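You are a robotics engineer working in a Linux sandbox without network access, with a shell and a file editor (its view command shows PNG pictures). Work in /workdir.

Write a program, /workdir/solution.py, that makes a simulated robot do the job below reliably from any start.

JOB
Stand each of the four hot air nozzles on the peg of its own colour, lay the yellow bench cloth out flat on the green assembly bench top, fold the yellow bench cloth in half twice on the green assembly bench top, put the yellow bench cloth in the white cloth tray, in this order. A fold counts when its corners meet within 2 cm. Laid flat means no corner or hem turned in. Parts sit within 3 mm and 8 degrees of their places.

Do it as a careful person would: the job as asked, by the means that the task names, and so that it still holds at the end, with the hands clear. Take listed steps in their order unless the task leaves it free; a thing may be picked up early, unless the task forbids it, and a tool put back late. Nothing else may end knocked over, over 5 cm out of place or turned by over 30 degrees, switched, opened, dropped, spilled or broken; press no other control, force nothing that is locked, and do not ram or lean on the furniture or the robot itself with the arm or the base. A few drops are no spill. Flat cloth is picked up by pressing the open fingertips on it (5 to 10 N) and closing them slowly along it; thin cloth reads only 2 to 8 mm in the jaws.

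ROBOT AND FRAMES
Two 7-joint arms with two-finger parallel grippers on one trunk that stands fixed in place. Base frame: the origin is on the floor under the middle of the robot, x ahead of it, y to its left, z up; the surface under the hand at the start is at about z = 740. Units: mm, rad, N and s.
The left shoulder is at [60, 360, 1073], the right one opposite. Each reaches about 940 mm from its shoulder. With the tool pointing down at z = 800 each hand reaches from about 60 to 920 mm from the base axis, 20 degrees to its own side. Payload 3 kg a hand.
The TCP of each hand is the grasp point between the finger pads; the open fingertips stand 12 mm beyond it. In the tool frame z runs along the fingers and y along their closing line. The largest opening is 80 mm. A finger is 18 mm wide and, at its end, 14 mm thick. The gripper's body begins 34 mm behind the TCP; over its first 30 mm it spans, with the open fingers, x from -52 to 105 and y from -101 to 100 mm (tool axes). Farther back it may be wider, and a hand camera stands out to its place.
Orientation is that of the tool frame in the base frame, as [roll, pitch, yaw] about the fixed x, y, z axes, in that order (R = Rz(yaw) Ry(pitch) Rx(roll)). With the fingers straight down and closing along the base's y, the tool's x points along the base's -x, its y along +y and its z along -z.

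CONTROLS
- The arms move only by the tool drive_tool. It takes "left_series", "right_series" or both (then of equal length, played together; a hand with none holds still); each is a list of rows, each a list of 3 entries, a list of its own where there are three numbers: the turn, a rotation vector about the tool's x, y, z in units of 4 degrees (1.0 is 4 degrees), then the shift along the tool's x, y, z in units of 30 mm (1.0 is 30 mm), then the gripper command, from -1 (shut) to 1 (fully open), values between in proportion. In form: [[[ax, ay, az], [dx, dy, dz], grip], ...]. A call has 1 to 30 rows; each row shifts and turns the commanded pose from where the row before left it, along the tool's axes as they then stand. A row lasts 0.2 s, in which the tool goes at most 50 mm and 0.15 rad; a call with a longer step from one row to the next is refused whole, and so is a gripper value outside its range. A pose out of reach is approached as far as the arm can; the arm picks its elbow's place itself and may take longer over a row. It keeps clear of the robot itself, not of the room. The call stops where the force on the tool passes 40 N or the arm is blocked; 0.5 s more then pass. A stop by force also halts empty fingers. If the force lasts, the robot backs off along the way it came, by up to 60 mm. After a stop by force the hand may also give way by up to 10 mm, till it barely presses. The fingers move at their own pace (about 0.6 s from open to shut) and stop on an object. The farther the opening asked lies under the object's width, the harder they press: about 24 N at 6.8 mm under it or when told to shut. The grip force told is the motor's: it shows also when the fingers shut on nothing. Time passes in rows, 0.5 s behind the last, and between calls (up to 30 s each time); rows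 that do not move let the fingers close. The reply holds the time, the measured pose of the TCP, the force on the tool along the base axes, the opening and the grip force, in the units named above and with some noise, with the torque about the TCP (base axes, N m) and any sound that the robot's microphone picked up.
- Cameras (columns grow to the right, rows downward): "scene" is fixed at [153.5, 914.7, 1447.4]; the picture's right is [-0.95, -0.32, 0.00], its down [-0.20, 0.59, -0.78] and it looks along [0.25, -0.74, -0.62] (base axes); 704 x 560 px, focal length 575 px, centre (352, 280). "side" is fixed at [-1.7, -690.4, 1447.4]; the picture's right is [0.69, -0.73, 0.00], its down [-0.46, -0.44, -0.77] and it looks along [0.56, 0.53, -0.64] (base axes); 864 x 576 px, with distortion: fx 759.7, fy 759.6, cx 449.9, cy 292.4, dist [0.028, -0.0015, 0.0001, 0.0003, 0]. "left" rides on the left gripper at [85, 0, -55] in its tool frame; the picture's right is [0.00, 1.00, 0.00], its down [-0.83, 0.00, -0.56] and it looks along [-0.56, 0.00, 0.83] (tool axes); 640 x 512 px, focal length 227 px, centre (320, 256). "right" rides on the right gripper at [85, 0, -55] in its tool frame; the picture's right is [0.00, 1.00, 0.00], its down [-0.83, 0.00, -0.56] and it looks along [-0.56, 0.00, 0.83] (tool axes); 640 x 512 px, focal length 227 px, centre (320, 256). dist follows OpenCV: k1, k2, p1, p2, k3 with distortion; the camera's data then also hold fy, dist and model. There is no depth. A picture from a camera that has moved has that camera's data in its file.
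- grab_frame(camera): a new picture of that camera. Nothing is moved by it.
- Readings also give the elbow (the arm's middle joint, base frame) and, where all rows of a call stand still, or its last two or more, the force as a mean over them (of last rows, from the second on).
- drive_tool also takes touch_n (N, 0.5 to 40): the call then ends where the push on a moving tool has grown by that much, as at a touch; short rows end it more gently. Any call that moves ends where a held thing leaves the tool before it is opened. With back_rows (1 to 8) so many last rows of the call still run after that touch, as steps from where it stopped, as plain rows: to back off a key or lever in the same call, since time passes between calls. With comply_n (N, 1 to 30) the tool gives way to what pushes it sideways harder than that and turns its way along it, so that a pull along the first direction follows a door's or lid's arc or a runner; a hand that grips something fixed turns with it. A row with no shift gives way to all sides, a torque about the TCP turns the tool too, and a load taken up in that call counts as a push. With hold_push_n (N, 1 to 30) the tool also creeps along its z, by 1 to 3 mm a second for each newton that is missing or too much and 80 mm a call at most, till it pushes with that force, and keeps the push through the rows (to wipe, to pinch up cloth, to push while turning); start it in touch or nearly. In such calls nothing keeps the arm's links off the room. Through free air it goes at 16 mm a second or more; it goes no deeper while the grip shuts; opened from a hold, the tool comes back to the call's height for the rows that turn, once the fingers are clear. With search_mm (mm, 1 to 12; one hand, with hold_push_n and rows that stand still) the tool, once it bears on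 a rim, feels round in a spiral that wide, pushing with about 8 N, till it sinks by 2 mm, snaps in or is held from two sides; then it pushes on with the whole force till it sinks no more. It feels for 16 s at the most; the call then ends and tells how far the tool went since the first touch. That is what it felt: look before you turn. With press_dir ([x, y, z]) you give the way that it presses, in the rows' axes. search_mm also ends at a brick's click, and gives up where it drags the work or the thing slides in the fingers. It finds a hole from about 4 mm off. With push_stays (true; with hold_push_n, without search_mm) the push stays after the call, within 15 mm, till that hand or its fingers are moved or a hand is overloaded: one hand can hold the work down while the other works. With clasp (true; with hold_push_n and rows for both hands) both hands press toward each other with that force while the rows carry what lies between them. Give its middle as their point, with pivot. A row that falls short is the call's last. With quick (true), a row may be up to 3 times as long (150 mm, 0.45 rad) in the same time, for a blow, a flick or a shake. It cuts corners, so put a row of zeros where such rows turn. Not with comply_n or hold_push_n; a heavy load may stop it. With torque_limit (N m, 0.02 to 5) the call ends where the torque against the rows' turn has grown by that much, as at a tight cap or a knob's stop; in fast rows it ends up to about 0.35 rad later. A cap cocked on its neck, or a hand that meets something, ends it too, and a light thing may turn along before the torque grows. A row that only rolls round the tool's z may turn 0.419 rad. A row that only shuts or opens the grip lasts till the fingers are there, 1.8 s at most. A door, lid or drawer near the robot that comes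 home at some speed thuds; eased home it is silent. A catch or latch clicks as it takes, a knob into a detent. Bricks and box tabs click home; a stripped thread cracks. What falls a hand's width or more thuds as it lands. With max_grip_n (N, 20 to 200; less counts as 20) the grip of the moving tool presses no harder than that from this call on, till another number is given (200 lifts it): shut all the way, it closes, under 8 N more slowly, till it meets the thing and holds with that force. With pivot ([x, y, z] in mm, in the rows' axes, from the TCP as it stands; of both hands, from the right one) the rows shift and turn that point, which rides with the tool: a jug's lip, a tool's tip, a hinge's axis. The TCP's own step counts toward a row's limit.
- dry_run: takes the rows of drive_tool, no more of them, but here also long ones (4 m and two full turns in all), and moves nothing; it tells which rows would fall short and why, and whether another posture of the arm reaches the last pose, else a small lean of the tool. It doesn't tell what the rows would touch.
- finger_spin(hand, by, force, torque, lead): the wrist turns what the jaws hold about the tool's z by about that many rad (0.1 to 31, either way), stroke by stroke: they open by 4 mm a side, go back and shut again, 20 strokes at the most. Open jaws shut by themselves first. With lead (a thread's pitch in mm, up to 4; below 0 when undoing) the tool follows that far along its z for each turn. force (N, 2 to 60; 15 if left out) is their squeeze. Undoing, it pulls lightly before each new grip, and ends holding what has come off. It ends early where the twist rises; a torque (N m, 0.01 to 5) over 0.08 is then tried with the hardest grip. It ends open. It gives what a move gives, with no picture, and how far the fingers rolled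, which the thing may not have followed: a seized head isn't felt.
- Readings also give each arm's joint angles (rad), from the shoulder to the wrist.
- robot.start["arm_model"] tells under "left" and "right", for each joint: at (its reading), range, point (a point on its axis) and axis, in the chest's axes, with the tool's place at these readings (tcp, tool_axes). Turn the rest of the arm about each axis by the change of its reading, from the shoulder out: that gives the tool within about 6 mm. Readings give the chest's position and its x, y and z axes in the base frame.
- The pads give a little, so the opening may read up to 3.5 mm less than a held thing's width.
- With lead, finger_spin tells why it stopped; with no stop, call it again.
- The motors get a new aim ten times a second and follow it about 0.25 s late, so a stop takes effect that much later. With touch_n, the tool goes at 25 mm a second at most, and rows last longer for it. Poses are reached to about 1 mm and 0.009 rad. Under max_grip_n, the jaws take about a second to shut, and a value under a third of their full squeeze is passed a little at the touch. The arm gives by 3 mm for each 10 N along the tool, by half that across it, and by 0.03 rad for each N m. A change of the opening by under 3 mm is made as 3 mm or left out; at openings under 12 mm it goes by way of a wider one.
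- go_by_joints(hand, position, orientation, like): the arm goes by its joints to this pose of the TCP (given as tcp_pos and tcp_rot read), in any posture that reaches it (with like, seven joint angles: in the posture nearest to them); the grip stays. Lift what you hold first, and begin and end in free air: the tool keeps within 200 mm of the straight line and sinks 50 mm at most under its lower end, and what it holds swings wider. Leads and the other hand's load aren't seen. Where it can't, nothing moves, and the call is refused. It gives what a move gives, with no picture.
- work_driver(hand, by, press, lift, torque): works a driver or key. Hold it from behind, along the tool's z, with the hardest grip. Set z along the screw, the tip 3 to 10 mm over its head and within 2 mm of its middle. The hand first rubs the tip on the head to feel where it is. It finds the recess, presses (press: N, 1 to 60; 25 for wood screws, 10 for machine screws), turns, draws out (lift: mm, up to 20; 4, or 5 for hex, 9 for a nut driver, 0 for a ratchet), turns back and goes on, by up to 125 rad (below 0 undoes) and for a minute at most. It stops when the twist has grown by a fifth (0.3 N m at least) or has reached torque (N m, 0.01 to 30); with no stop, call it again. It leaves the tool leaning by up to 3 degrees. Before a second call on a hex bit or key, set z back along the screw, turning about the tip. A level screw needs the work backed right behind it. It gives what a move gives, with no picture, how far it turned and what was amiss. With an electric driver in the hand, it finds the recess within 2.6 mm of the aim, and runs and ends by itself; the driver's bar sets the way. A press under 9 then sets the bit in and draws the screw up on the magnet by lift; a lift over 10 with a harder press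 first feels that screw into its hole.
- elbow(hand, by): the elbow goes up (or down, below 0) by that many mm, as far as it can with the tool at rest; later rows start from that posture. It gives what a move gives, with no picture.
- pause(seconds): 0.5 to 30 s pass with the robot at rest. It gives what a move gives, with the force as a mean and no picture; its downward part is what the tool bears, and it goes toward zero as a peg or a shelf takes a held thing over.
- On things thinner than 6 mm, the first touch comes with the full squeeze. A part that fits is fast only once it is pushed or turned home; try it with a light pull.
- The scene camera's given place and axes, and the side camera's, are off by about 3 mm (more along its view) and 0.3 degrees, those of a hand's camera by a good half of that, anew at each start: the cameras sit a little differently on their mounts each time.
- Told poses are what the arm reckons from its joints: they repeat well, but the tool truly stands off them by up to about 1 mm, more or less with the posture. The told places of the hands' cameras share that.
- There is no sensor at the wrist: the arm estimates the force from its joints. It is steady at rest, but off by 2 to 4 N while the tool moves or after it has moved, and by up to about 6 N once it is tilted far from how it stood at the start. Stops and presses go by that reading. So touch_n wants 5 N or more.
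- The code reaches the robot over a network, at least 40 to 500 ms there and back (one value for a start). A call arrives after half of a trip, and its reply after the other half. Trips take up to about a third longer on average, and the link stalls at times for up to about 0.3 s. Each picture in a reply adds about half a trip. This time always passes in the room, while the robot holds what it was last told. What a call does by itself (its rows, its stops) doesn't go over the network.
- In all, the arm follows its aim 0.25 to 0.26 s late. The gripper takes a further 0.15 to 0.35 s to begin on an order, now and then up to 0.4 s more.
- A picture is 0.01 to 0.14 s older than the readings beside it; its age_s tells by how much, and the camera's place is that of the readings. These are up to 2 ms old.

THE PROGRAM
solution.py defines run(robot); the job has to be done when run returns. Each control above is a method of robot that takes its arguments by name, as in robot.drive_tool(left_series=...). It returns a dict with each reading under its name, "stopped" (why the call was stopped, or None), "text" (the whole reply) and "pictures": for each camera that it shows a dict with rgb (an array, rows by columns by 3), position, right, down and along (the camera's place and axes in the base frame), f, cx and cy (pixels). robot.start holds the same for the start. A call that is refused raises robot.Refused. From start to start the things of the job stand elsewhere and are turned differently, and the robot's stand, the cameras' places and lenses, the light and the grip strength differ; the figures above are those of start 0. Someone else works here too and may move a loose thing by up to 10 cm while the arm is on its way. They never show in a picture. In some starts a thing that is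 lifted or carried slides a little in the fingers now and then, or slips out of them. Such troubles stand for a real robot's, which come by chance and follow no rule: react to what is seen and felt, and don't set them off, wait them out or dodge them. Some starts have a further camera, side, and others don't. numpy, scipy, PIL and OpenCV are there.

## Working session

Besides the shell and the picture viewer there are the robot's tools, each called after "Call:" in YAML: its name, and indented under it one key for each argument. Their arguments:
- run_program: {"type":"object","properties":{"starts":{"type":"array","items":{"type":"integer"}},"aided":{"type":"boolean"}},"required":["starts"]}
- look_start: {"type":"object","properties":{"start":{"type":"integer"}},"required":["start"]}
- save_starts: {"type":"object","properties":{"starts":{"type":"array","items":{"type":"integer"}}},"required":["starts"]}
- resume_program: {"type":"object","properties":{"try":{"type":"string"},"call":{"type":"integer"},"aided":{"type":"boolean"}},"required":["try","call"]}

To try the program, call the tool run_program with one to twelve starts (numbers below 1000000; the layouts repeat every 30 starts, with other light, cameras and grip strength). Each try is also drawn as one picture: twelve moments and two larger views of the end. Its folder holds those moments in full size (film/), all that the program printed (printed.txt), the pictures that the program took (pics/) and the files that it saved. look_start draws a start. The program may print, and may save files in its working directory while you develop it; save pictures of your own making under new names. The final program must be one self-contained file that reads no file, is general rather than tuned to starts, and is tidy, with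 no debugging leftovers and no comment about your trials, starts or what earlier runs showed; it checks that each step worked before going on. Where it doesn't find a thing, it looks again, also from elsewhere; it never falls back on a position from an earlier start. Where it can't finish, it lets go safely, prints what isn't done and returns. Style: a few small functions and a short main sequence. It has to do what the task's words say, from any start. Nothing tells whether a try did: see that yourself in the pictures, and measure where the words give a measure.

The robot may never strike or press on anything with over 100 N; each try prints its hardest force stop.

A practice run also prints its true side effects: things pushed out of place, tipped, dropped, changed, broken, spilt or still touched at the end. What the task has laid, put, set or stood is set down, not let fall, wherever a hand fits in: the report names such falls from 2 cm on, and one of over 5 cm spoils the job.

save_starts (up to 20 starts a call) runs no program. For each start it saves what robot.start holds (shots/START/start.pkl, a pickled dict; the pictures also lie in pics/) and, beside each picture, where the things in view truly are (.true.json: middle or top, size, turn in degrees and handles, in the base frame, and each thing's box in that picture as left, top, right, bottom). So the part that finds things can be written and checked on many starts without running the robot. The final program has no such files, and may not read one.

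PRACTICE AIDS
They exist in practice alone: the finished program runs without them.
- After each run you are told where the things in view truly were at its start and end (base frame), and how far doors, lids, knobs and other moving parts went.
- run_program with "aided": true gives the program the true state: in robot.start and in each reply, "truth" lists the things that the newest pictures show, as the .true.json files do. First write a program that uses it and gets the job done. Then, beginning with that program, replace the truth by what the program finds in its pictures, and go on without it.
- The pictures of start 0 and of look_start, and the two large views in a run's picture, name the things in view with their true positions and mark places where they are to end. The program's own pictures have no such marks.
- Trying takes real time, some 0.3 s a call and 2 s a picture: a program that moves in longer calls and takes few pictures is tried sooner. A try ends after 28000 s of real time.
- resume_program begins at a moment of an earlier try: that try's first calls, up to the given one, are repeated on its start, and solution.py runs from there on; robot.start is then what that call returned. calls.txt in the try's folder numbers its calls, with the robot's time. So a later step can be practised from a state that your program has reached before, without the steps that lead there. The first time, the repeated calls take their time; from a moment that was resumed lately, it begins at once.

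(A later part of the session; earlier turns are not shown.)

```bash
cd /workdir && ls src && cat mk.sh && cat src/a_rig.py
```

```text
a_rig.py
b_noz_see.py
c_noz_do.py
d_cloth_see.py
dbg.py
e_cloth_do.py
old
x1.py
x2.py
x3.py
#!/bin/sh
cd /workdir; cat src/[a-h]_*.py src/dbg.py src/$1.py > solution.py; python3 -m py_compile solution.py; date
"""Stand four nozzles on their pegs, spread a cloth, fold it twice and put it in the tray.

Lengths are in mm and angles in degrees, in the robot's base frame.
"""
from functools import cached_property
from itertools import permutations, product
from typing import NamedTuple

import cv2
import numpy as np
from scipy import ndimage
from scipy.optimize import least_squares
from scipy.spatial.transform import Rotation

BENCH_Z = 740.0
BENCH_TINT = np.array([-0.33, 0.0, -0.20], np.float32)
HANDS = ("left", "right")
UP = np.array([0.0, 0.0, 1.0])


class Trouble(Exception):
    """A step could not be carried out."""


class Slipped(Exception):
    """A grip missed or was lost; the step can be tried again."""


def vec(*values):
    return np.array(values, float)


def unit(v):
    return np.asarray(v, float) / max(np.linalg.norm(v), 1e-9)


def length(v):
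    return float(np.linalg.norm(v))


def heading(angle):
    """The level unit vector at this angle from the x axis."""
    return vec(np.cos(np.radians(angle)), np.sin(np.radians(angle)), 0)


def bearing(v):
    return float(np.degrees(np.arctan2(v[1], v[0])))


def wrap(angle, middle=0.0, period=360.0):
    return (angle - middle + period / 2) % period - period / 2 + middle


def at_height(p, z):
    return vec(p[0], p[1], z)


# ---------------------------------------------------------------- moving

FINGERS_DOWN = np.diag([-1.0, 1.0, -1.0])
SHOULDER = {"left": vec(60, 360, 1073), "right": vec(60, -360, 1073)}


class Pose(NamedTuple):
    """A hand's aim. At yaw 0 its camera is on the robot's side; tilt lowers the camera."""
    p: np.ndarray
    yaw: float = 0.0
    tilt: float = 0.0
    roll: float = 0.0
    jaw: float = 80.0
    step: float = 45.0

    @property
    def axes(self):
        turn = Rotation.from_euler("ZYX", [self.yaw, -self.tilt, self.roll], degrees=True)
        return turn.as_matrix() @ FINGERS_DOWN

    def but(self, **changes):
        return self._replace(**changes)

    def moved(self, shift, **changes):
        return self._replace(p=self.p + shift, **changes)

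    def backed(self, distance, **changes):
        return self.moved(-distance * self.axes[:, 2], **changes)

    def at_height(self, z, **changes):
        return self._replace(p=at_height(self.p, z), **changes)

    def towards(self, other, share):
        return Pose(*(a + (b - a) * share for a, b in zip(self, other)))


def eased(pose, hand="right"):
    """Leans a pose that the arm could not reach upright: inwards near its shoulder, outwards far from it."""
    out = pose.p - SHOULDER[hand]
    far, leans = length(out[:2]), np.radians(np.arange(60))
    wrist = np.hypot(far - 210 * np.sin(leans) - 88 * np.cos(leans), out[2] + 210 * np.cos(leans) - 88 * np.sin(leans))
    lean = np.argmax(wrist <= max(690, wrist.min())) - np.clip((300 - far) / 3.5, 0, 25)
    tilt, roll, _ = lean * heading(bearing(out) - pose.yaw)
    return pose.but(tilt=pose.tilt + tilt, roll=pose.roll + roll)


def rows_needed(start, end):
    turn = length([end.yaw - start.yaw, end.tilt - start.tilt, end.roll - start.roll])
    return int(np.ceil(max(length(end.p - start.p) / end.step, turn / min(7.5, end.step / 2), 1)))


def row_between(start, end):
    turn = Rotation.from_matrix(start.axes.T @ end.axes).as_rotvec(degrees=True)
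    shift = start.axes.T @ (end.p - start.p)
    return [(turn / 4).tolist(), (shift / 30).tolist(), float(np.clip(end.jaw / 40 - 1, -1, 1))]


class Rig:
    """Moves the hands through lists of poses and keeps the latest readings."""

    def __init__(self, robot):
        self.robot = robot
        self.reading = robot.start
        self.aim = {hand: Pose(None) for hand in HANDS}
        self.mount = {hand: np.zeros(6) for hand in HANDS}
        for hand in HANDS:
            self.aim[hand] = self.measured(hand)

    def measured(self, hand):
        axes = Rotation.from_euler("xyz", self.reading[hand + "_tcp_rot"]).as_matrix()
        yaw, pitch, roll = Rotation.from_matrix(axes @ FINGERS_DOWN).as_euler("ZYX", degrees=True)
        aim = self.aim[hand]
        return Pose(vec(*self.reading[hand + "_tcp_pos"]), wrap(yaw, aim.yaw), -pitch, roll, aim.jaw)

    def opening(self, hand):
        return self.reading[hand + "_opening"]

    def force(self, hand):
        return vec(*self.reading[hand + "_force"])

    def track(self, paths):
        """Every hand's pose, row by row, from its present aim along its path."""
        track = {hand: [self.aim[hand]] for hand in paths}
        for leg in zip(*paths.values()):
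            starts = [track[hand][-1] for hand in paths]
            count = max(map(rows_needed, starts, leg))
            for hand, start, end in zip(paths, starts, leg):
                track[hand] += [start.towards(end, (i + 1) / count) for i in range(count)]
        return track

    def move(self, paths, **options):
        """Follows the paths together. Returns why it ended early, or None."""
        track = self.track(paths)
        for first in range(0, len(next(iter(track.values()))) - 1, 30):
            part = {hand: poses[first:first + 31] for hand, poses in track.items()}
            series = {hand + "_series": list(map(row_between, poses, poses[1:])) for hand, poses in part.items()}
            self.reading = self.robot.drive_tool(**series, **options)
            reason = self.reading["stopped"] or next((key for key in self.reading if "out of reach" in key), None)
            for hand, poses in part.items():
                self.aim[hand] = poses[-1].but(step=45.0)
                if reason or "hold_push_n" in options:
                    self.aim[hand] = self.measured(hand)
            if reason:
                return reason
        return None

    def go(self, hand, *poses, **options):
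        return self.move({hand: poses}, **options)

    def reaches(self, paths):
        """Whether the arms can follow the paths; nothing moves."""
        series = {}
        for hand, poses in paths.items():
            poses = [self.aim[hand], *poses]
            series[hand + "_series"] = list(map(row_between, poses, poses[1:]))
        try:
            return "every row is in reach" in self.robot.dry_run(**series)
        except self.robot.Refused:
            return False

    def pause(self, seconds=0.5):
        self.reading = self.robot.pause(seconds=seconds)

    def look(self, hand):
        return View(self.robot.grab_frame(camera=hand)["pictures"][hand], self.mount[hand])


# ---------------------------------------------------------------- seeing

def bench_green(logs):
    return (logs[..., 0] - logs[..., 1] < -0.15) & (logs[..., 2] - logs[..., 1] < -0.05)


class View:
    """A picture with its camera; mount corrects the camera's place and turn in its own axes."""

    def __init__(self, picture, mount=np.zeros(6)):
        self.picture = picture
        self.rgb = np.ascontiguousarray(picture["rgb"])
        axes = np.array([picture["right"], picture["down"], picture["along"]], float).T
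        self.place = vec(*picture["position"]) + axes @ mount[:3]
        self.axes = axes @ Rotation.from_rotvec(mount[3:], degrees=True).as_matrix()
        self.focal = picture["f"]
        self.centre = vec(picture["cx"], picture["cy"]) - 0.5

    def pixel(self, points):
        local = (np.asarray(points, float) - self.place) @ self.axes
        return self.centre + self.focal * local[..., :2] / np.maximum(local[..., 2:], 1e-3)

    def ray(self, pixels):
        flat = (np.asarray(pixels, float) - self.centre) / self.focal
        return np.concatenate([flat, np.ones_like(flat[..., :1])], -1) @ self.axes.T

    def on_level(self, pixels, z):
        rays = self.ray(pixels)
        return self.place + rays * (z - self.place[2]) / np.minimum(rays[..., 2:], -1e-6)

    @cached_property
    def logs(self):
        """Log red, green and blue, balanced so that the green bench top has its usual tint."""
        logs = np.log(cv2.GaussianBlur(self.rgb.astype(np.float32), (0, 0), 0.8) + 6)
        tints = (logs - logs[..., 1:2])[bench_green(logs)]
        return logs + BENCH_TINT - np.median(tints, 0) if len(tints) > 15000 else logs

    @cached_property
    def bench(self):
        return bench_green(self.logs)

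    @cached_property
    def cues(self):
        """How strongly each pixel looks like each collar colour, or like metal, from -1 to 1."""
        red, green, blue = np.moveaxis(self.logs, -1, 0)
        coarse = np.clip(self.logs[::2, ::2] * 44, 0, 255).astype(np.uint8)
        ground = cv2.resize(cv2.medianBlur(coarse, 41), red.shape[::-1]) / np.float32(44)
        blue_bench = ndimage.maximum_filter(ground[..., 2] - ground[..., 0], 41) > 0.4
        yellow_hue = np.minimum(red - green + 0.1, green - red + 0.45)
        green_hue = np.minimum(green - blue, green - red) - 0.2
        cues = {"red": np.minimum(red - green - 0.45, green - blue + 0.3),
                "yellow": np.minimum(green - blue - 0.6, 2 * yellow_hue) - 9 * ndimage.maximum_filter(self.cloth, 9),
                "green": 2 * np.minimum(green - (red + blue) / 2 - 0.36, green_hue),
                "blue": np.minimum(blue - red - np.where(blue_bench, 0.66, 0.4), blue - green - 0.1)}
        change = self.logs - ground
        strange = np.linalg.norm(change - 0.85 * change.mean(-1, keepdims=True), axis=-1)
        cues["metal"] = np.minimum(2.5 * (strange - 0.1), -np.max(list(cues.values()), 0))
        return {name: np.clip(cue / 0.15, -1, 1) for name, cue in cues.items()}

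    @cached_property
    def cloth(self):
        """The pixels of the patches of cloth yellow that are larger than a nozzle or run out of the picture."""
        red, green, blue = np.moveaxis(self.logs, -1, 0)
        yellow = (green - blue > 0.42) & (red - green > -0.08) & (red - green < 0.5)
        core = ndimage.binary_opening(yellow, np.ones((3, 3)))
        _, patches, stats, middles = cv2.connectedComponentsWithStats(core.astype(np.uint8))
        left, top, width, _, pixels = stats.T
        large = (self.area(middles, pixels, BENCH_Z + 15) > 1300) | (left == 0) | (top == 0) | (left + width == red.shape[1])
        sheen = (green - blue > 0.24) & (red - green > -0.08)
        return ndimage.binary_fill_holes(ndimage.binary_dilation(core & large[patches], iterations=4, mask=sheen & ~self.bench))

    def area(self, middles, pixels, z):
        """The area, square to the line of sight, of patches of so many pixels that lie at this height."""
        depths = (self.on_level(middles, z) - self.place) @ self.axes[:, 2]
        return pixels * (depths / self.focal) ** 2 / np.linalg.norm(self.ray(middles), axis=-1)

    def sample(self, image, points, outside=0.0):
        """The image's values where the points show; outside where the hand hides them."""
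        columns, rows = np.moveaxis(self.pixel(points), -1, 0)
        values = ndimage.map_coordinates(image, [rows, columns], order=1, cval=outside)
        hidden = (rows > 430) | ((rows > 312) & (np.abs(columns - self.centre[0]) > 75))
        return np.where(hidden, outside, values)


def blobs(view, colour, z, least, most):
    """The middle pixels of the patches of a colour whose area, taken at this height, lies between the bounds."""
    mask = ndimage.binary_opening(view.cues[colour] > -0.3, np.ones((3, 3)))
    _, _, stats, middles = cv2.connectedComponentsWithStats(mask.astype(np.uint8))
    areas = view.area(middles[1:], stats[1:, cv2.CC_STAT_AREA], z)
    return middles[1:][(areas > least) & (areas < most)]
```

```bash
cd /workdir && cat src/d_cloth_see.py
```

```text
# ---------------------------------------------------------------- finding the cloth and the tray

CLOTH_LONG, CLOTH_SHORT = 420.0, 300.0
TRAY_LONG, TRAY_SHORT, TRAY_RIM_Z, TRAY_FLOOR_Z = 285.0, 215.0, 770.0, 744.0
MAP_ORIGIN = vec(200, -450, BENCH_Z + 2)
MAP = MAP_ORIGIN + np.moveaxis(np.indices((850, 1100, 1))[..., 0], 0, -1)


class Corner(NamedTuple):
    apex: np.ndarray
    hems: tuple

    def along(self, place):
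        """The hem that runs to this place and the other hem, or None if neither runs there."""
        hem, other = sorted(self.hems, key=lambda hem: -hem @ (place - self.apex))
        return (hem, other) if hem @ unit(at_height(place - self.apex, 0)) > 0.94 else None


class Patch:
    """The cloth as it shows on the bench: its cells and its outline, both a millimetre apart."""

    def __init__(self, view):
        mask = view.sample(view.cloth.astype(np.float32), MAP) > 0.5
        count, labels, stats, _ = cv2.connectedComponentsWithStats(mask.astype(np.uint8))
        if count < 2 or stats[1:, cv2.CC_STAT_AREA].max() < 3000:
            raise Slipped
        mask = labels == 1 + stats[1:, cv2.CC_STAT_AREA].argmax()
        columns, rows = cv2.findContours(mask.astype(np.uint8), cv2.RETR_EXTERNAL, cv2.CHAIN_APPROX_NONE)[0][0][:, 0].T
        outline = ndimage.gaussian_filter1d(MAP[rows, columns], 1.5, axis=0, mode="wrap")
        run = np.cumsum(np.linalg.norm(outline - np.roll(outline, 1, 0), axis=1))
        self.outline = outline[np.searchsorted(run, np.arange(run[-1]))]
        self.cells = MAP[mask]
        self.middle = self.cells.mean(0)

    @cached_property
    def box(self):
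        """The length and width of the smallest rectangle round the cloth, and the bearing of its long side."""
        _, (first, second), turn = cv2.minAreaRect(self.outline[:, :2].astype(np.float32))
        return max(first, second), min(first, second), wrap(turn + 90 * (second > first), 0, 180)

    def extreme(self, direction):
        reach = self.outline @ direction
        return self.outline[reach > reach.max() - 1].mean(0)

    def quad(self, turn):
        """The outermost places towards the four diagonals, as [near, far] by [right, left] of this bearing."""
        return vec(*([self.extreme(heading(turn + angle)) for angle in end] for end in ((-135, 135), (-45, 45))))

    def edge(self, start, direction):
        """Where a line from inside leaves the cloth."""
        offsets = self.outline - start
        aside = np.abs(np.cross(offsets, direction)[:, 2])
        return start + (offsets[aside < 12] @ direction)[offsets[aside < 12] @ direction > 0].mean() * direction

    @cached_property
    def corners(self):
        """The sharp, square corners with two straight hems."""
        def hem(index, way):
            points = np.take(self.outline, index + way * np.arange(8, 50), axis=0, mode="wrap")
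            direction = np.linalg.svd(points - points.mean(0), full_matrices=False)[2][0]
            crooked = np.abs(np.cross(points - points.mean(0), direction)).max()
            return points.mean(0), direction * np.sign(direction @ (points[-1] - points[0])), crooked

        before, after = (np.roll(self.outline, shift, 0) - self.outline for shift in (30, -30))
        bend = np.cross(after, before)[:, 2].clip(0) / np.linalg.norm(after - before, axis=1).clip(1)
        found = []
        for index in np.flatnonzero((bend > 14) & (bend == ndimage.maximum_filter1d(bend, 41, mode="wrap"))):
            (p, u, crooked_u), (q, v, crooked_v) = hem(index, -1), hem(index, 1)
            if abs(u @ v) < 0.3 and max(crooked_u, crooked_v) < 3:
                apex = p + u * np.cross(q - p, v)[2] / np.cross(u, v)[2]
                if np.linalg.norm(self.outline - apex, axis=1).min() < 7:
                    found.append(Corner(apex, (u, v)))
        return found


class Tray(NamedTuple):
    """The tray's middle and the bearing of its long side."""
    x: float
    y: float
    turn: float

    def rim(self, margin=0.0):
        """Places all round the rim, so far outside it."""
        corners = vec([1, 1], [1, -1], [-1, -1], [-1, 1], [1, 1]) * (TRAY_LONG / 2 + margin, TRAY_SHORT / 2 + margin)
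        local = np.concatenate([np.linspace(a, b, 24, endpoint=False) for a, b in zip(corners, corners[1:])])
        return vec(self.x, self.y, TRAY_RIM_Z) + local @ vec(heading(self.turn), heading(self.turn + 90))


def fit_tray(view):
    """The tray, if the view shows a white rim of its size with darker or coloured things outside."""
    red, green, blue = np.moveaxis(view.logs, -1, 0)
    level = np.median(red[view.bench]) if view.bench.any() else np.inf
    white = np.clip(np.minimum.reduce([red - level - 0.35, red - green + 0.13, blue - green + 0.35]) / 0.1, -1, 1)

    def score(guesses, margins=(4, 12)):
        rims = vec(*([Tray(*guess).rim(sign * margin) for sign in (-1, 1) for margin in margins] for guess in guesses))
        inside, outside = np.split(view.sample(white, rims), 2, axis=1)
        return (inside - outside).mean((1, 2)) / 2

    _, _, stats, middles = cv2.connectedComponentsWithStats((white > 0).astype(np.uint8))
    places = view.on_level(middles[1:][stats[1:, cv2.CC_STAT_AREA] > 3000], TRAY_RIM_Z)
    guesses = [(x + dx, y + dy, turn) for x, y, _ in places for dx, dy in product((-30, 0, 30), repeat=2) for turn in range(-90, 90, 15)]
    if not guesses:
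        return None
    rough, _ = climb(lambda g: score(g, (8, 20, 35)), vec(*guesses), vec(20, 20, 8), -np.inf, np.inf)
    best, match = climb(score, rough[None], vec(8, 8, 3), -np.inf, np.inf)
    return Tray(best[0], best[1], wrap(best[2], 0, 180)) if match > 0.55 else None
```

```bash
cd /workdir && cat src/e_cloth_do.py && cat src/x3.py && cat src/dbg.py
```

```text
# ---------------------------------------------------------------- handling cloth

SIDE = {"left": 1, "right": -1}
OTHER = {"left": "right", "right": "left"}
OUTWARD = {"left": -90.0, "right": 90.0}
PINCH_Z = 751.0
SIDE_INSET, HEM_INSET = 17.0, 24.0


class Lane(NamedTuple):
    """The free strip of bench between the panel and the tray, and balls for what stands beside it."""
    near: float
    y: float
    balls: np.ndarray

    def point(self, x, y=0.0, z=BENCH_Z):
        return vec(self.near + x, self.y + y, z)

    def allows(self, hand, grip):
        return 280 < length((grip.p - SHOULDER[hand])[:2]) < 785 and clearance(grip, self.balls) > 3


def look_down(rig, hand, place):
    rig.go(hand, eased(Pose(place, OUTWARD[hand], -8), hand))
    return rig.look(hand)


def park(rig, hand, lane):
    rig.go(hand, Pose(lane.point(150, 310 * SIDE[hand], 980), OUTWARD[hand]))


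def find_tray(rig, near):
    """The tray and a view of it, looking from further places if need be."""
    for shift in ((0, 0, 0), (0, -150, 40), (0, 130, 40), (150, 0, 40), (-130, 0, 40)):
        view = look_down(rig, "left", at_height(near, 1100) + shift)
        if tray := fit_tray(view):
            return tray, view
    raise Trouble("the tray was not found")


def find_lane(rig, site):
    tray, view = find_tray(rig, site.panel.point(0, 680))
    green = view.sample(view.bench.astype(np.float32), MAP[:, ::10]).mean(1)
    front = MAP[np.argmax(green > 0.5 * green.max()), 0, 0]
    racked = [Nozzle(colour, site.rack.peg(colour), UP) for colour in TUBE_RADIUS]
    balls = np.r_[obstacles(site, racked), [(*(place - 7 * UP), 7) for place in tray.rim(-3)]]
    return Lane(max(front + 15, 350), (site.panel.point(0, 110)[1] + tray.rim()[:, 1].min()) / 2, balls), tray


def ridge_grip(hand, place, direction, jaw=36):
    """A grip that raises a ridge in the top layer, running this way from the place."""
    return Pose(at_height(place, PINCH_Z), wrap(bearing(direction), OUTWARD[hand]), jaw=jaw), 2 * direction


def edge_grip(hand, edge, inward):
    """A grip on all layers: one finger stays on the cloth while the other pushes its edge up."""
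    yaw = wrap(bearing(inward) - 90, OUTWARD[hand] / 3, 180)
    return Pose(at_height(edge + 13 * inward, PINCH_Z), yaw, roll=4 * inward @ heading(yaw + 90), jaw=46), 21 * inward


def hold(rig, paths):
    """Moves hands that hold the cloth, and tells if one of them has lost it or was held up."""
    rig.move(paths)
    for hand, poses in paths.items():
        if rig.opening(hand) < 0.7 or length(rig.measured(hand).p - poses[-1].p) > 25:
            raise Slipped


def pinch(rig, grips):
    """Presses open fingertips on the cloth and closes them slowly; a grip is a pose and its slide meanwhile."""
    rig.move({hand: [grip.at_height(860), grip.at_height(785)] for hand, (grip, _) in grips.items()})
    if any(length((rig.measured(hand).p - grip.p)[:2]) > 5 for hand, (grip, _) in grips.items()):
        raise Slipped
    if rig.move({hand: [grip.but(step=8)] for hand, (grip, _) in grips.items()}, touch_n=16):
        rig.move({hand: [rig.aim[hand].moved(-2.5 * UP)] for hand in grips})
    closing = {}
    for hand, (grip, slide) in grips.items():
        jaws = [*np.linspace(grip.jaw, 13, 7)[1:], 0, 0]
        closing[hand] = [rig.aim[hand].moved(slide * (1 - jaw / grip.jaw), jaw=jaw) for jaw in jaws]
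    if rig.move(closing):
        rig.move({hand: [rig.aim[hand].moved(-2 * UP)] * 2 for hand in grips})
    hold(rig, {hand: [rig.aim[hand].moved(25 * UP, step=13)] for hand in grips})


def release(rig, hands, shift=np.zeros(3)):
    opened = {hand: rig.aim[hand].moved(shift, jaw=40) for hand in hands}
    rig.move({hand: [pose, pose, pose.moved(30 * UP, step=15), pose.at_height(870)] for hand, pose in opened.items()})


def put_down(rig, lane):
    """Lays whatever the hands still hold on to the lane and lets go."""
    rig.move({hand: [rig.aim[hand].at_height(max(rig.aim[hand].p[2], 830))] for hand in HANDS})
    holders = [hand for hand in HANDS if rig.aim[hand].jaw == 0 and rig.opening(hand) > 0.7]
    for hand in set(HANDS) - set(holders):
        park(rig, hand, lane)
    if holders:
        places = {hand: lane.point(220, 110 * SIDE[hand] * (len(holders) - 1)) for hand in holders}
        rig.move({hand: [eased(Pose(at_height(place, z), OUTWARD[hand], jaw=0), hand)
                         for z in (max(rig.aim[hand].p[2], 900), 800)] for hand, place in places.items()})
        release(rig, holders)


def hand_line(rig):
    """The middle, length and turn of the line from the right hand to the left."""
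    left, right = rig.aim["left"].p, rig.aim["right"].p
    return (left + right) / 2, length((left - right)[:2]), bearing(left - right) - 90


def carry_line(rig, span, stations, yaws=OUTWARD, step=40):
    """Carries the cloth in both hands, this far apart, through stations of their middle and turn."""
    middle, _, turn = hand_line(rig)
    paths = {hand: [] for hand in HANDS}
    for end, end_turn in stations:
        pieces = int(np.ceil(max(abs(end_turn - turn) / 20, length(end - middle) / 160, 1)))
        for share in np.arange(1, pieces + 1) / pieces:
            place, angle = middle + share * (end - middle), turn + share * (end_turn - turn)
            for hand in HANDS:
                offset = SIDE[hand] * span / 2 * heading(angle + 90)
                paths[hand].append(eased(Pose(place + offset, angle + yaws[hand], jaw=0, step=step), hand))
        middle, turn = end, end_turn
    hold(rig, paths)


# ---------------------------------------------------------------- laying the cloth flat

def take_tip(rig, lane, patch, outwardness, hand=None):
    """Pinches the outermost tip that a hand can get at, and returns that hand."""
    for tip in patch.outline[np.argsort(-outwardness)[::8]]:
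        inward = unit(patch.cells[np.linalg.norm(patch.cells - tip, axis=1) < 55].mean(0) - tip)
        taker = hand or ("left" if inward[1] < 0 else "right")
        grip = ridge_grip(taker, tip + 28 * inward, inward, 34)
        if lane.allows(taker, grip[0]):
            if not hand:
                park(rig, OTHER[taker], lane)
            pinch(rig, {taker: grip})
            return taker
    raise Slipped


def take_diagonal(rig, lane, patch):
    """Hangs the cloth from one hand and trails it on the bench, so that the other can take the farthest corner.

    Goes on from hand to hand until they hold opposite corners. Returns the hand that took the last one."""
    holder = take_tip(rig, lane, patch, np.linalg.norm(patch.outline - patch.middle, axis=1))
    for _ in range(4):
        side, taker = SIDE[holder], OTHER[holder]
        places = ((200, 0, 1020), (200, -130 * side, 1275), (200, 215 * side, 985))
        hold(rig, {holder: [eased(Pose(lane.point(*place), OUTWARD[holder], jaw=0), holder) for place in places]})
        patch = Patch(look_down(rig, taker, lane.point(200, -60 * side, 1000)))
        take_tip(rig, lane, patch, -side * patch.outline[:, 1], taker)
        if hand_line(rig)[1] > 200:
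            return taker
        hold(rig, {holder: [rig.aim[holder].but(p=lane.point(200, 160 * side, 810))]})
        release(rig, [holder])
        park(rig, holder, lane)
        holder = taker
    raise Slipped


def hem_grip(hand, corner, towards):
    hem, side_hem = corner.along(towards)
    return ridge_grip(hand, corner.apex + SIDE_INSET * hem + HEM_INSET * side_hem, hem)


def take_short_hem(rig, lane, keeper):
    """Lays the cloth down doubled along its held diagonal, and moves one hand to the corner next to the keeper's."""
    mover = OTHER[keeper]
    carry_line(rig, 400, [(lane.point(330, 0, 1030), 0)])
    rig.move({hand: [rig.aim[hand].moved(vec(0, 35 * SIDE[hand], 0), step=6)] for hand in HANDS}, touch_n=5)
    carry_line(rig, hand_line(rig)[1] - 8, [(lane.point(350, 0, 1000), 0), (lane.point(100, 0, 800), 0), (lane.point(70, 0, 795), 0)])
    rig.go(mover, rig.aim[mover].but(p=lane.point(70, 175 * SIDE[mover], 778)))
    release(rig, [mover])
    held = rig.aim[keeper].p
    for corner in Patch(look_down(rig, mover, lane.point(230, 60 * SIDE[mover], 1060))).corners:
        if corner.along(held) and 230 < length(corner.apex - held) < 330:
            return pinch(rig, {mover: hem_grip(mover, corner, held)})
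    raise Slipped


def short_hem_grips(patch, lane):
    """Grips for both hands on the two corners of a straight short hem that lies across the lane, if there is one."""
    for left, right in permutations(patch.corners, 2):
        across = left.apex - right.apex
        if abs(length(across) - CLOTH_SHORT) < 18 and across[1] > 190 and left.along(right.apex) and right.along(left.apex):
            grips = {"left": hem_grip("left", left, right.apex), "right": hem_grip("right", right, left.apex)}
            if all(lane.allows(hand, grip) for hand, (grip, _) in grips.items()):
                return grips
    return None


def spread(rig, lane, way):
    """Lifts the cloth by its held short hem and draws it out along the lane, away from the robot or (-1) towards it."""
    middle, span, turn = hand_line(rig)
    end = 240 + way * (CLOTH_LONG / 2 - HEM_INSET - 30)
    stations = [(at_height(middle, 850), turn), (lane.point(end - way * 380, 0, 1120), 0), (lane.point(end - way * 440, 0, 1175), 0),
                (lane.point(end - way * 45, 0, 790), 0), (lane.point(end, 0, 772), 0)]
    carry_line(rig, CLOTH_SHORT - 2 * SIDE_INSET, stations)
    release(rig, HANDS)


def flaws(patch):
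    """For each corner, as [near, far] by [right, left], how far the cloth falls short of its full length there."""
    turn = patch.box[2]
    quad = patch.quad(turn)
    short = CLOTH_LONG - np.linalg.norm(quad[1] - quad[0], axis=-1)
    sharp = vec(*([any(length(corner.apex - place) < 8 for corner in patch.corners) for place in end] for end in quad))
    return quad, short, sharp


def smooth(rig, patch, end):
    """Draws the two corners at one end of the cloth outwards under shut fingertips."""
    turn = patch.box[2]
    quad, short, _ = flaws(patch)
    outward = (2 * end - 1) * heading(turn)
    paths = {}
    for hand, corner in zip(("right", "left"), quad[end]):
        aside = SIDE[hand] * heading(turn + 90)
        start = Pose(at_height(corner - 10 * outward - 14 * aside, 752), turn + OUTWARD[hand], jaw=0)
        stop = start.moved(np.clip(2 * short.max() + 10, 20, 60) * outward + 5 * aside, step=8)
        poses = [start.at_height(850), start.at_height(770), start.but(step=7), stop, stop.at_height(775, step=12), stop.at_height(870)]
        paths[hand] = [eased(pose, hand) for pose in poses]
    rig.move(paths)


# ---------------------------------------------------------------- folding and stowing

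def drape(rig, hang, turn, way, end, yaws=OUTWARD):
    """Lifts the cloth by its held middle line until the halves hang together, and draws it down on its side."""
    middle, span, first_turn = hand_line(rig)
    top, ahead = BENCH_Z + hang + 30, way * heading(turn)
    stations = [(at_height(middle, top), first_turn), (at_height(end, top) - (hang + 75) * ahead, turn),
                (at_height(end, 780) - 60 * ahead, turn), (at_height(end, 764), turn)]
    carry_line(rig, span + 4, stations, yaws, step=30)
    release(rig, HANDS, 8 * ahead)


def fold_line(patch):
    """The middles of the right and the left long side, and the direction from the one to the other."""
    turn = patch.box[2]
    right, left = patch.quad(turn).mean(0)
    across = unit(left - right)
    return patch.edge((left + right) / 2, -across), patch.edge((left + right) / 2, across), across


def fold_once(rig, lane, patch):
    right, left, across = fold_line(patch)
    pinch(rig, {"left": ridge_grip("left", left - SIDE_INSET * across, -across),
                "right": ridge_grip("right", right + SIDE_INSET * across, across)})
    drape(rig, CLOTH_LONG / 2, -55, -1, lane.point(150, 80))


def fold_again(rig, lane, patch):
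    right, left, across = fold_line(patch)
    pinch(rig, {"left": ridge_grip("left", left - SIDE_INSET * across, -across), "right": edge_grip("right", right, across)})
    drape(rig, CLOTH_SHORT / 2, 20, 1, lane.point(290, 50), {"left": -90, "right": 0})


def stow(rig, lane, patch, tray):
    """Takes the folded cloth by its last fold and draws it over the rim into the tray."""
    ahead = heading(wrap(patch.box[2] + 90, 20, 180))
    grip = edge_grip("left", patch.edge(patch.middle, ahead), -ahead)
    pinch(rig, {"left": grip})
    into = heading(tray.turn + 90)
    held = Pose(rig.aim["left"].p, grip[0].yaw + wrap(bearing(into) - bearing(ahead)), jaw=0, step=25)
    middle = vec(tray.x, tray.y, 0)
    path = ((-130, 915), (-60, 860), (25, 795), (58, 770))
    hold(rig, {"left": [rig.aim["left"].at_height(915, step=25), *(held.but(p=middle + way * into + z * UP) for way, z in path)]})
    release(rig, ["left"])
trace('find_lane','take_tip','take_diagonal','hand_line','fold_line')
def see(rig,lane,z=1100,place=None):
    park(rig,'right',lane)
    patch=Patch(look_down(rig,'left',lane.point(210,0,z) if place is None else at_height(place,z)))
    q,s,sh=flaws(patch)
    log('   SEE box',short(np.array(patch.box)),'area',len(patch.cells),'quad',short(q[...,:2].round()),'short',short(s),'sharp',sh.astype(int).tolist())
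    return patch
def run(robot):
    spy=Spy(robot); spy.cloth_on=True; rig=Rig(spy)
    try:
        rack,_=find_rack(rig,vec(540,-330,0)); site=Site(rack,rack)
        lane,tray=find_lane(rig,site)
        smoothed=0
        for n in range(6):
            try:
                patch=see(rig,lane); q,s,sh=flaws(patch); L,W,turn=patch.box
                nearly=len(patch.cells)>0.86*126000 and abs(turn)<30
                if nearly and sh.all() and s.max()<12: log('FLAT'); break
                if nearly and smoothed<2:
                    log('SMOOTH'); smoothed+=1; smooth(rig,patch,int(sh[1].sum()<=sh[0].sum()))
                elif grips:=short_hem_grips(patch,lane):
                    log('HEM'); smoothed=0; pinch(rig,grips); spread(rig,lane,1 if hand_line(rig)[0][0]>patch.middle[0] else -1)
                else:
                    log('HANG'); smoothed=0; take_short_hem(rig,lane,take_diagonal(rig,lane,patch)); spread(rig,lane,1)
            except Slipped:
                log('SLIPPED',where()); put_down(rig,lane)
                if n>=2: return
        else: return
        log('FOLD1'); fold_once(rig,lane,patch); patch=see(rig,lane,1030)
        log('FOLD2'); fold_again(rig,lane,patch); patch=see(rig,lane,980)
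        log('STOW'); stow(rig,lane,patch,tray); see(rig,lane,980,vec(tray.x,tray.y,0))
    except Exception: log(traceback.format_exc()); print(traceback.format_exc()[-300:])


# ---- development only
import time, pickle, json, traceback
T0=time.time(); LOG=open('log.txt','w'); SPY=None
def log(*a): print(*a,file=LOG,flush=True)
def why(t):
    if not t: return ''
    for k,v in (('changed by as much','TOUCH'),('left the tool','LEFT-TOOL'),('passed its limit','FORCE-STOP'),('it sank','SANK')):
        if k in t: return v+t[10:18]
    return t[:120]
def short(x):
    if isinstance(x,np.ndarray): return str(np.round(x,2 if abs(x).max()<1.01 else 1).tolist()) if x.size<=24 else f'arr{x.shape}'
    if isinstance(x,(float,np.floating)): return f'{x:.1f}'
    if isinstance(x,dict): return '{'+', '.join(f'{k}:{short(v)}' for k,v in x.items())+'}'
    if isinstance(x,(list,tuple)): return (type(x).__name__ if hasattr(x,'_fields') else '')+'('+', '.join(map(short,x))+')'
    if isinstance(x,(str,int,bool,np.bool_,np.integer,type(None))): return str(x)
    return type(x).__name__
def trace(*names):
    for n in names:
        def wrapf(f,n=n):
            def g(*a,**k):
                r=f(*a,**k); log(f'   > {n}',*[short(x) for x in a if isinstance(x,str)],'=',short(r)[:600]); return r
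            return g
        globals()[n]=wrapf(globals()[n])
def where(): return ' < '.join(f'{f.name}:{f.lineno}' for f in traceback.extract_tb(__import__('sys').exc_info()[2])[::-1] if f.name not in('g','run'))
class Spy:
    cloth_on=False; noz_on=False
    def __init__(s,robot):
        global SPY; SPY=s
        s.r=robot; s.Refused=robot.Refused; s.start=robot.start; s.truth={}; s.n=0
        if 'left_tcp_pos' not in s.start: s.start=robot.pause(seconds=0.5)
        s.last=s.start; s.note(robot.start)
    def note(s,rep):
        for t in rep.get('truth') or []: s.truth[t['name']]=t
    def __getattr__(s,name):
        f=getattr(s.r,name)
        def call(**kw):
            rep=f(**kw); s.n+=1; s.note(rep)
            if name=='grab_frame':
                tr=rep.get('truth') or []
                log(f"[{time.time()-T0:4.0f}] #{s.n} pic {kw['camera']}",*[f"cloth {np.array(t['own_corners']).astype(int).tolist()} {t['lies_open']}" for t in tr if 'own_corners' in t and s.cloth_on],*[f"{t['name'][:3]} {np.array(t['centre']).astype(int).tolist()} t{t['tilt']}" for t in tr if t['name'].endswith('nozzle') and s.noz_on])
                if tr: json.dump(tr,open(f'truth_{s.n:03d}.json','w'))
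            elif name=='dry_run':
                if 'every row is in reach' not in rep: log(f"#{s.n} dry:",rep['text'][:200].replace('\n',' '))
            else:
                s.last=rep
                hands=[h for h in HANDS if h+'_series' in kw or kw.get('hand')==h] or HANDS
                ex={k:v for k,v in rep.items() if k not in('stopped','text','t','truth','pictures','stops so far') and not k.startswith(('stopped in','left_','right_','chest','left joints','right joints'))}
                log(f"[{time.time()-T0:4.0f}] #{s.n} t={rep['t']} {name[:5]} {why(rep.get('stopped'))}",*[f"|{h[0]} {rep[h+'_tcp_pos']} F{rep[h+'_force']} o{rep[h+'_opening']}" for h in hands],ex or '')
            return rep
        return call
```

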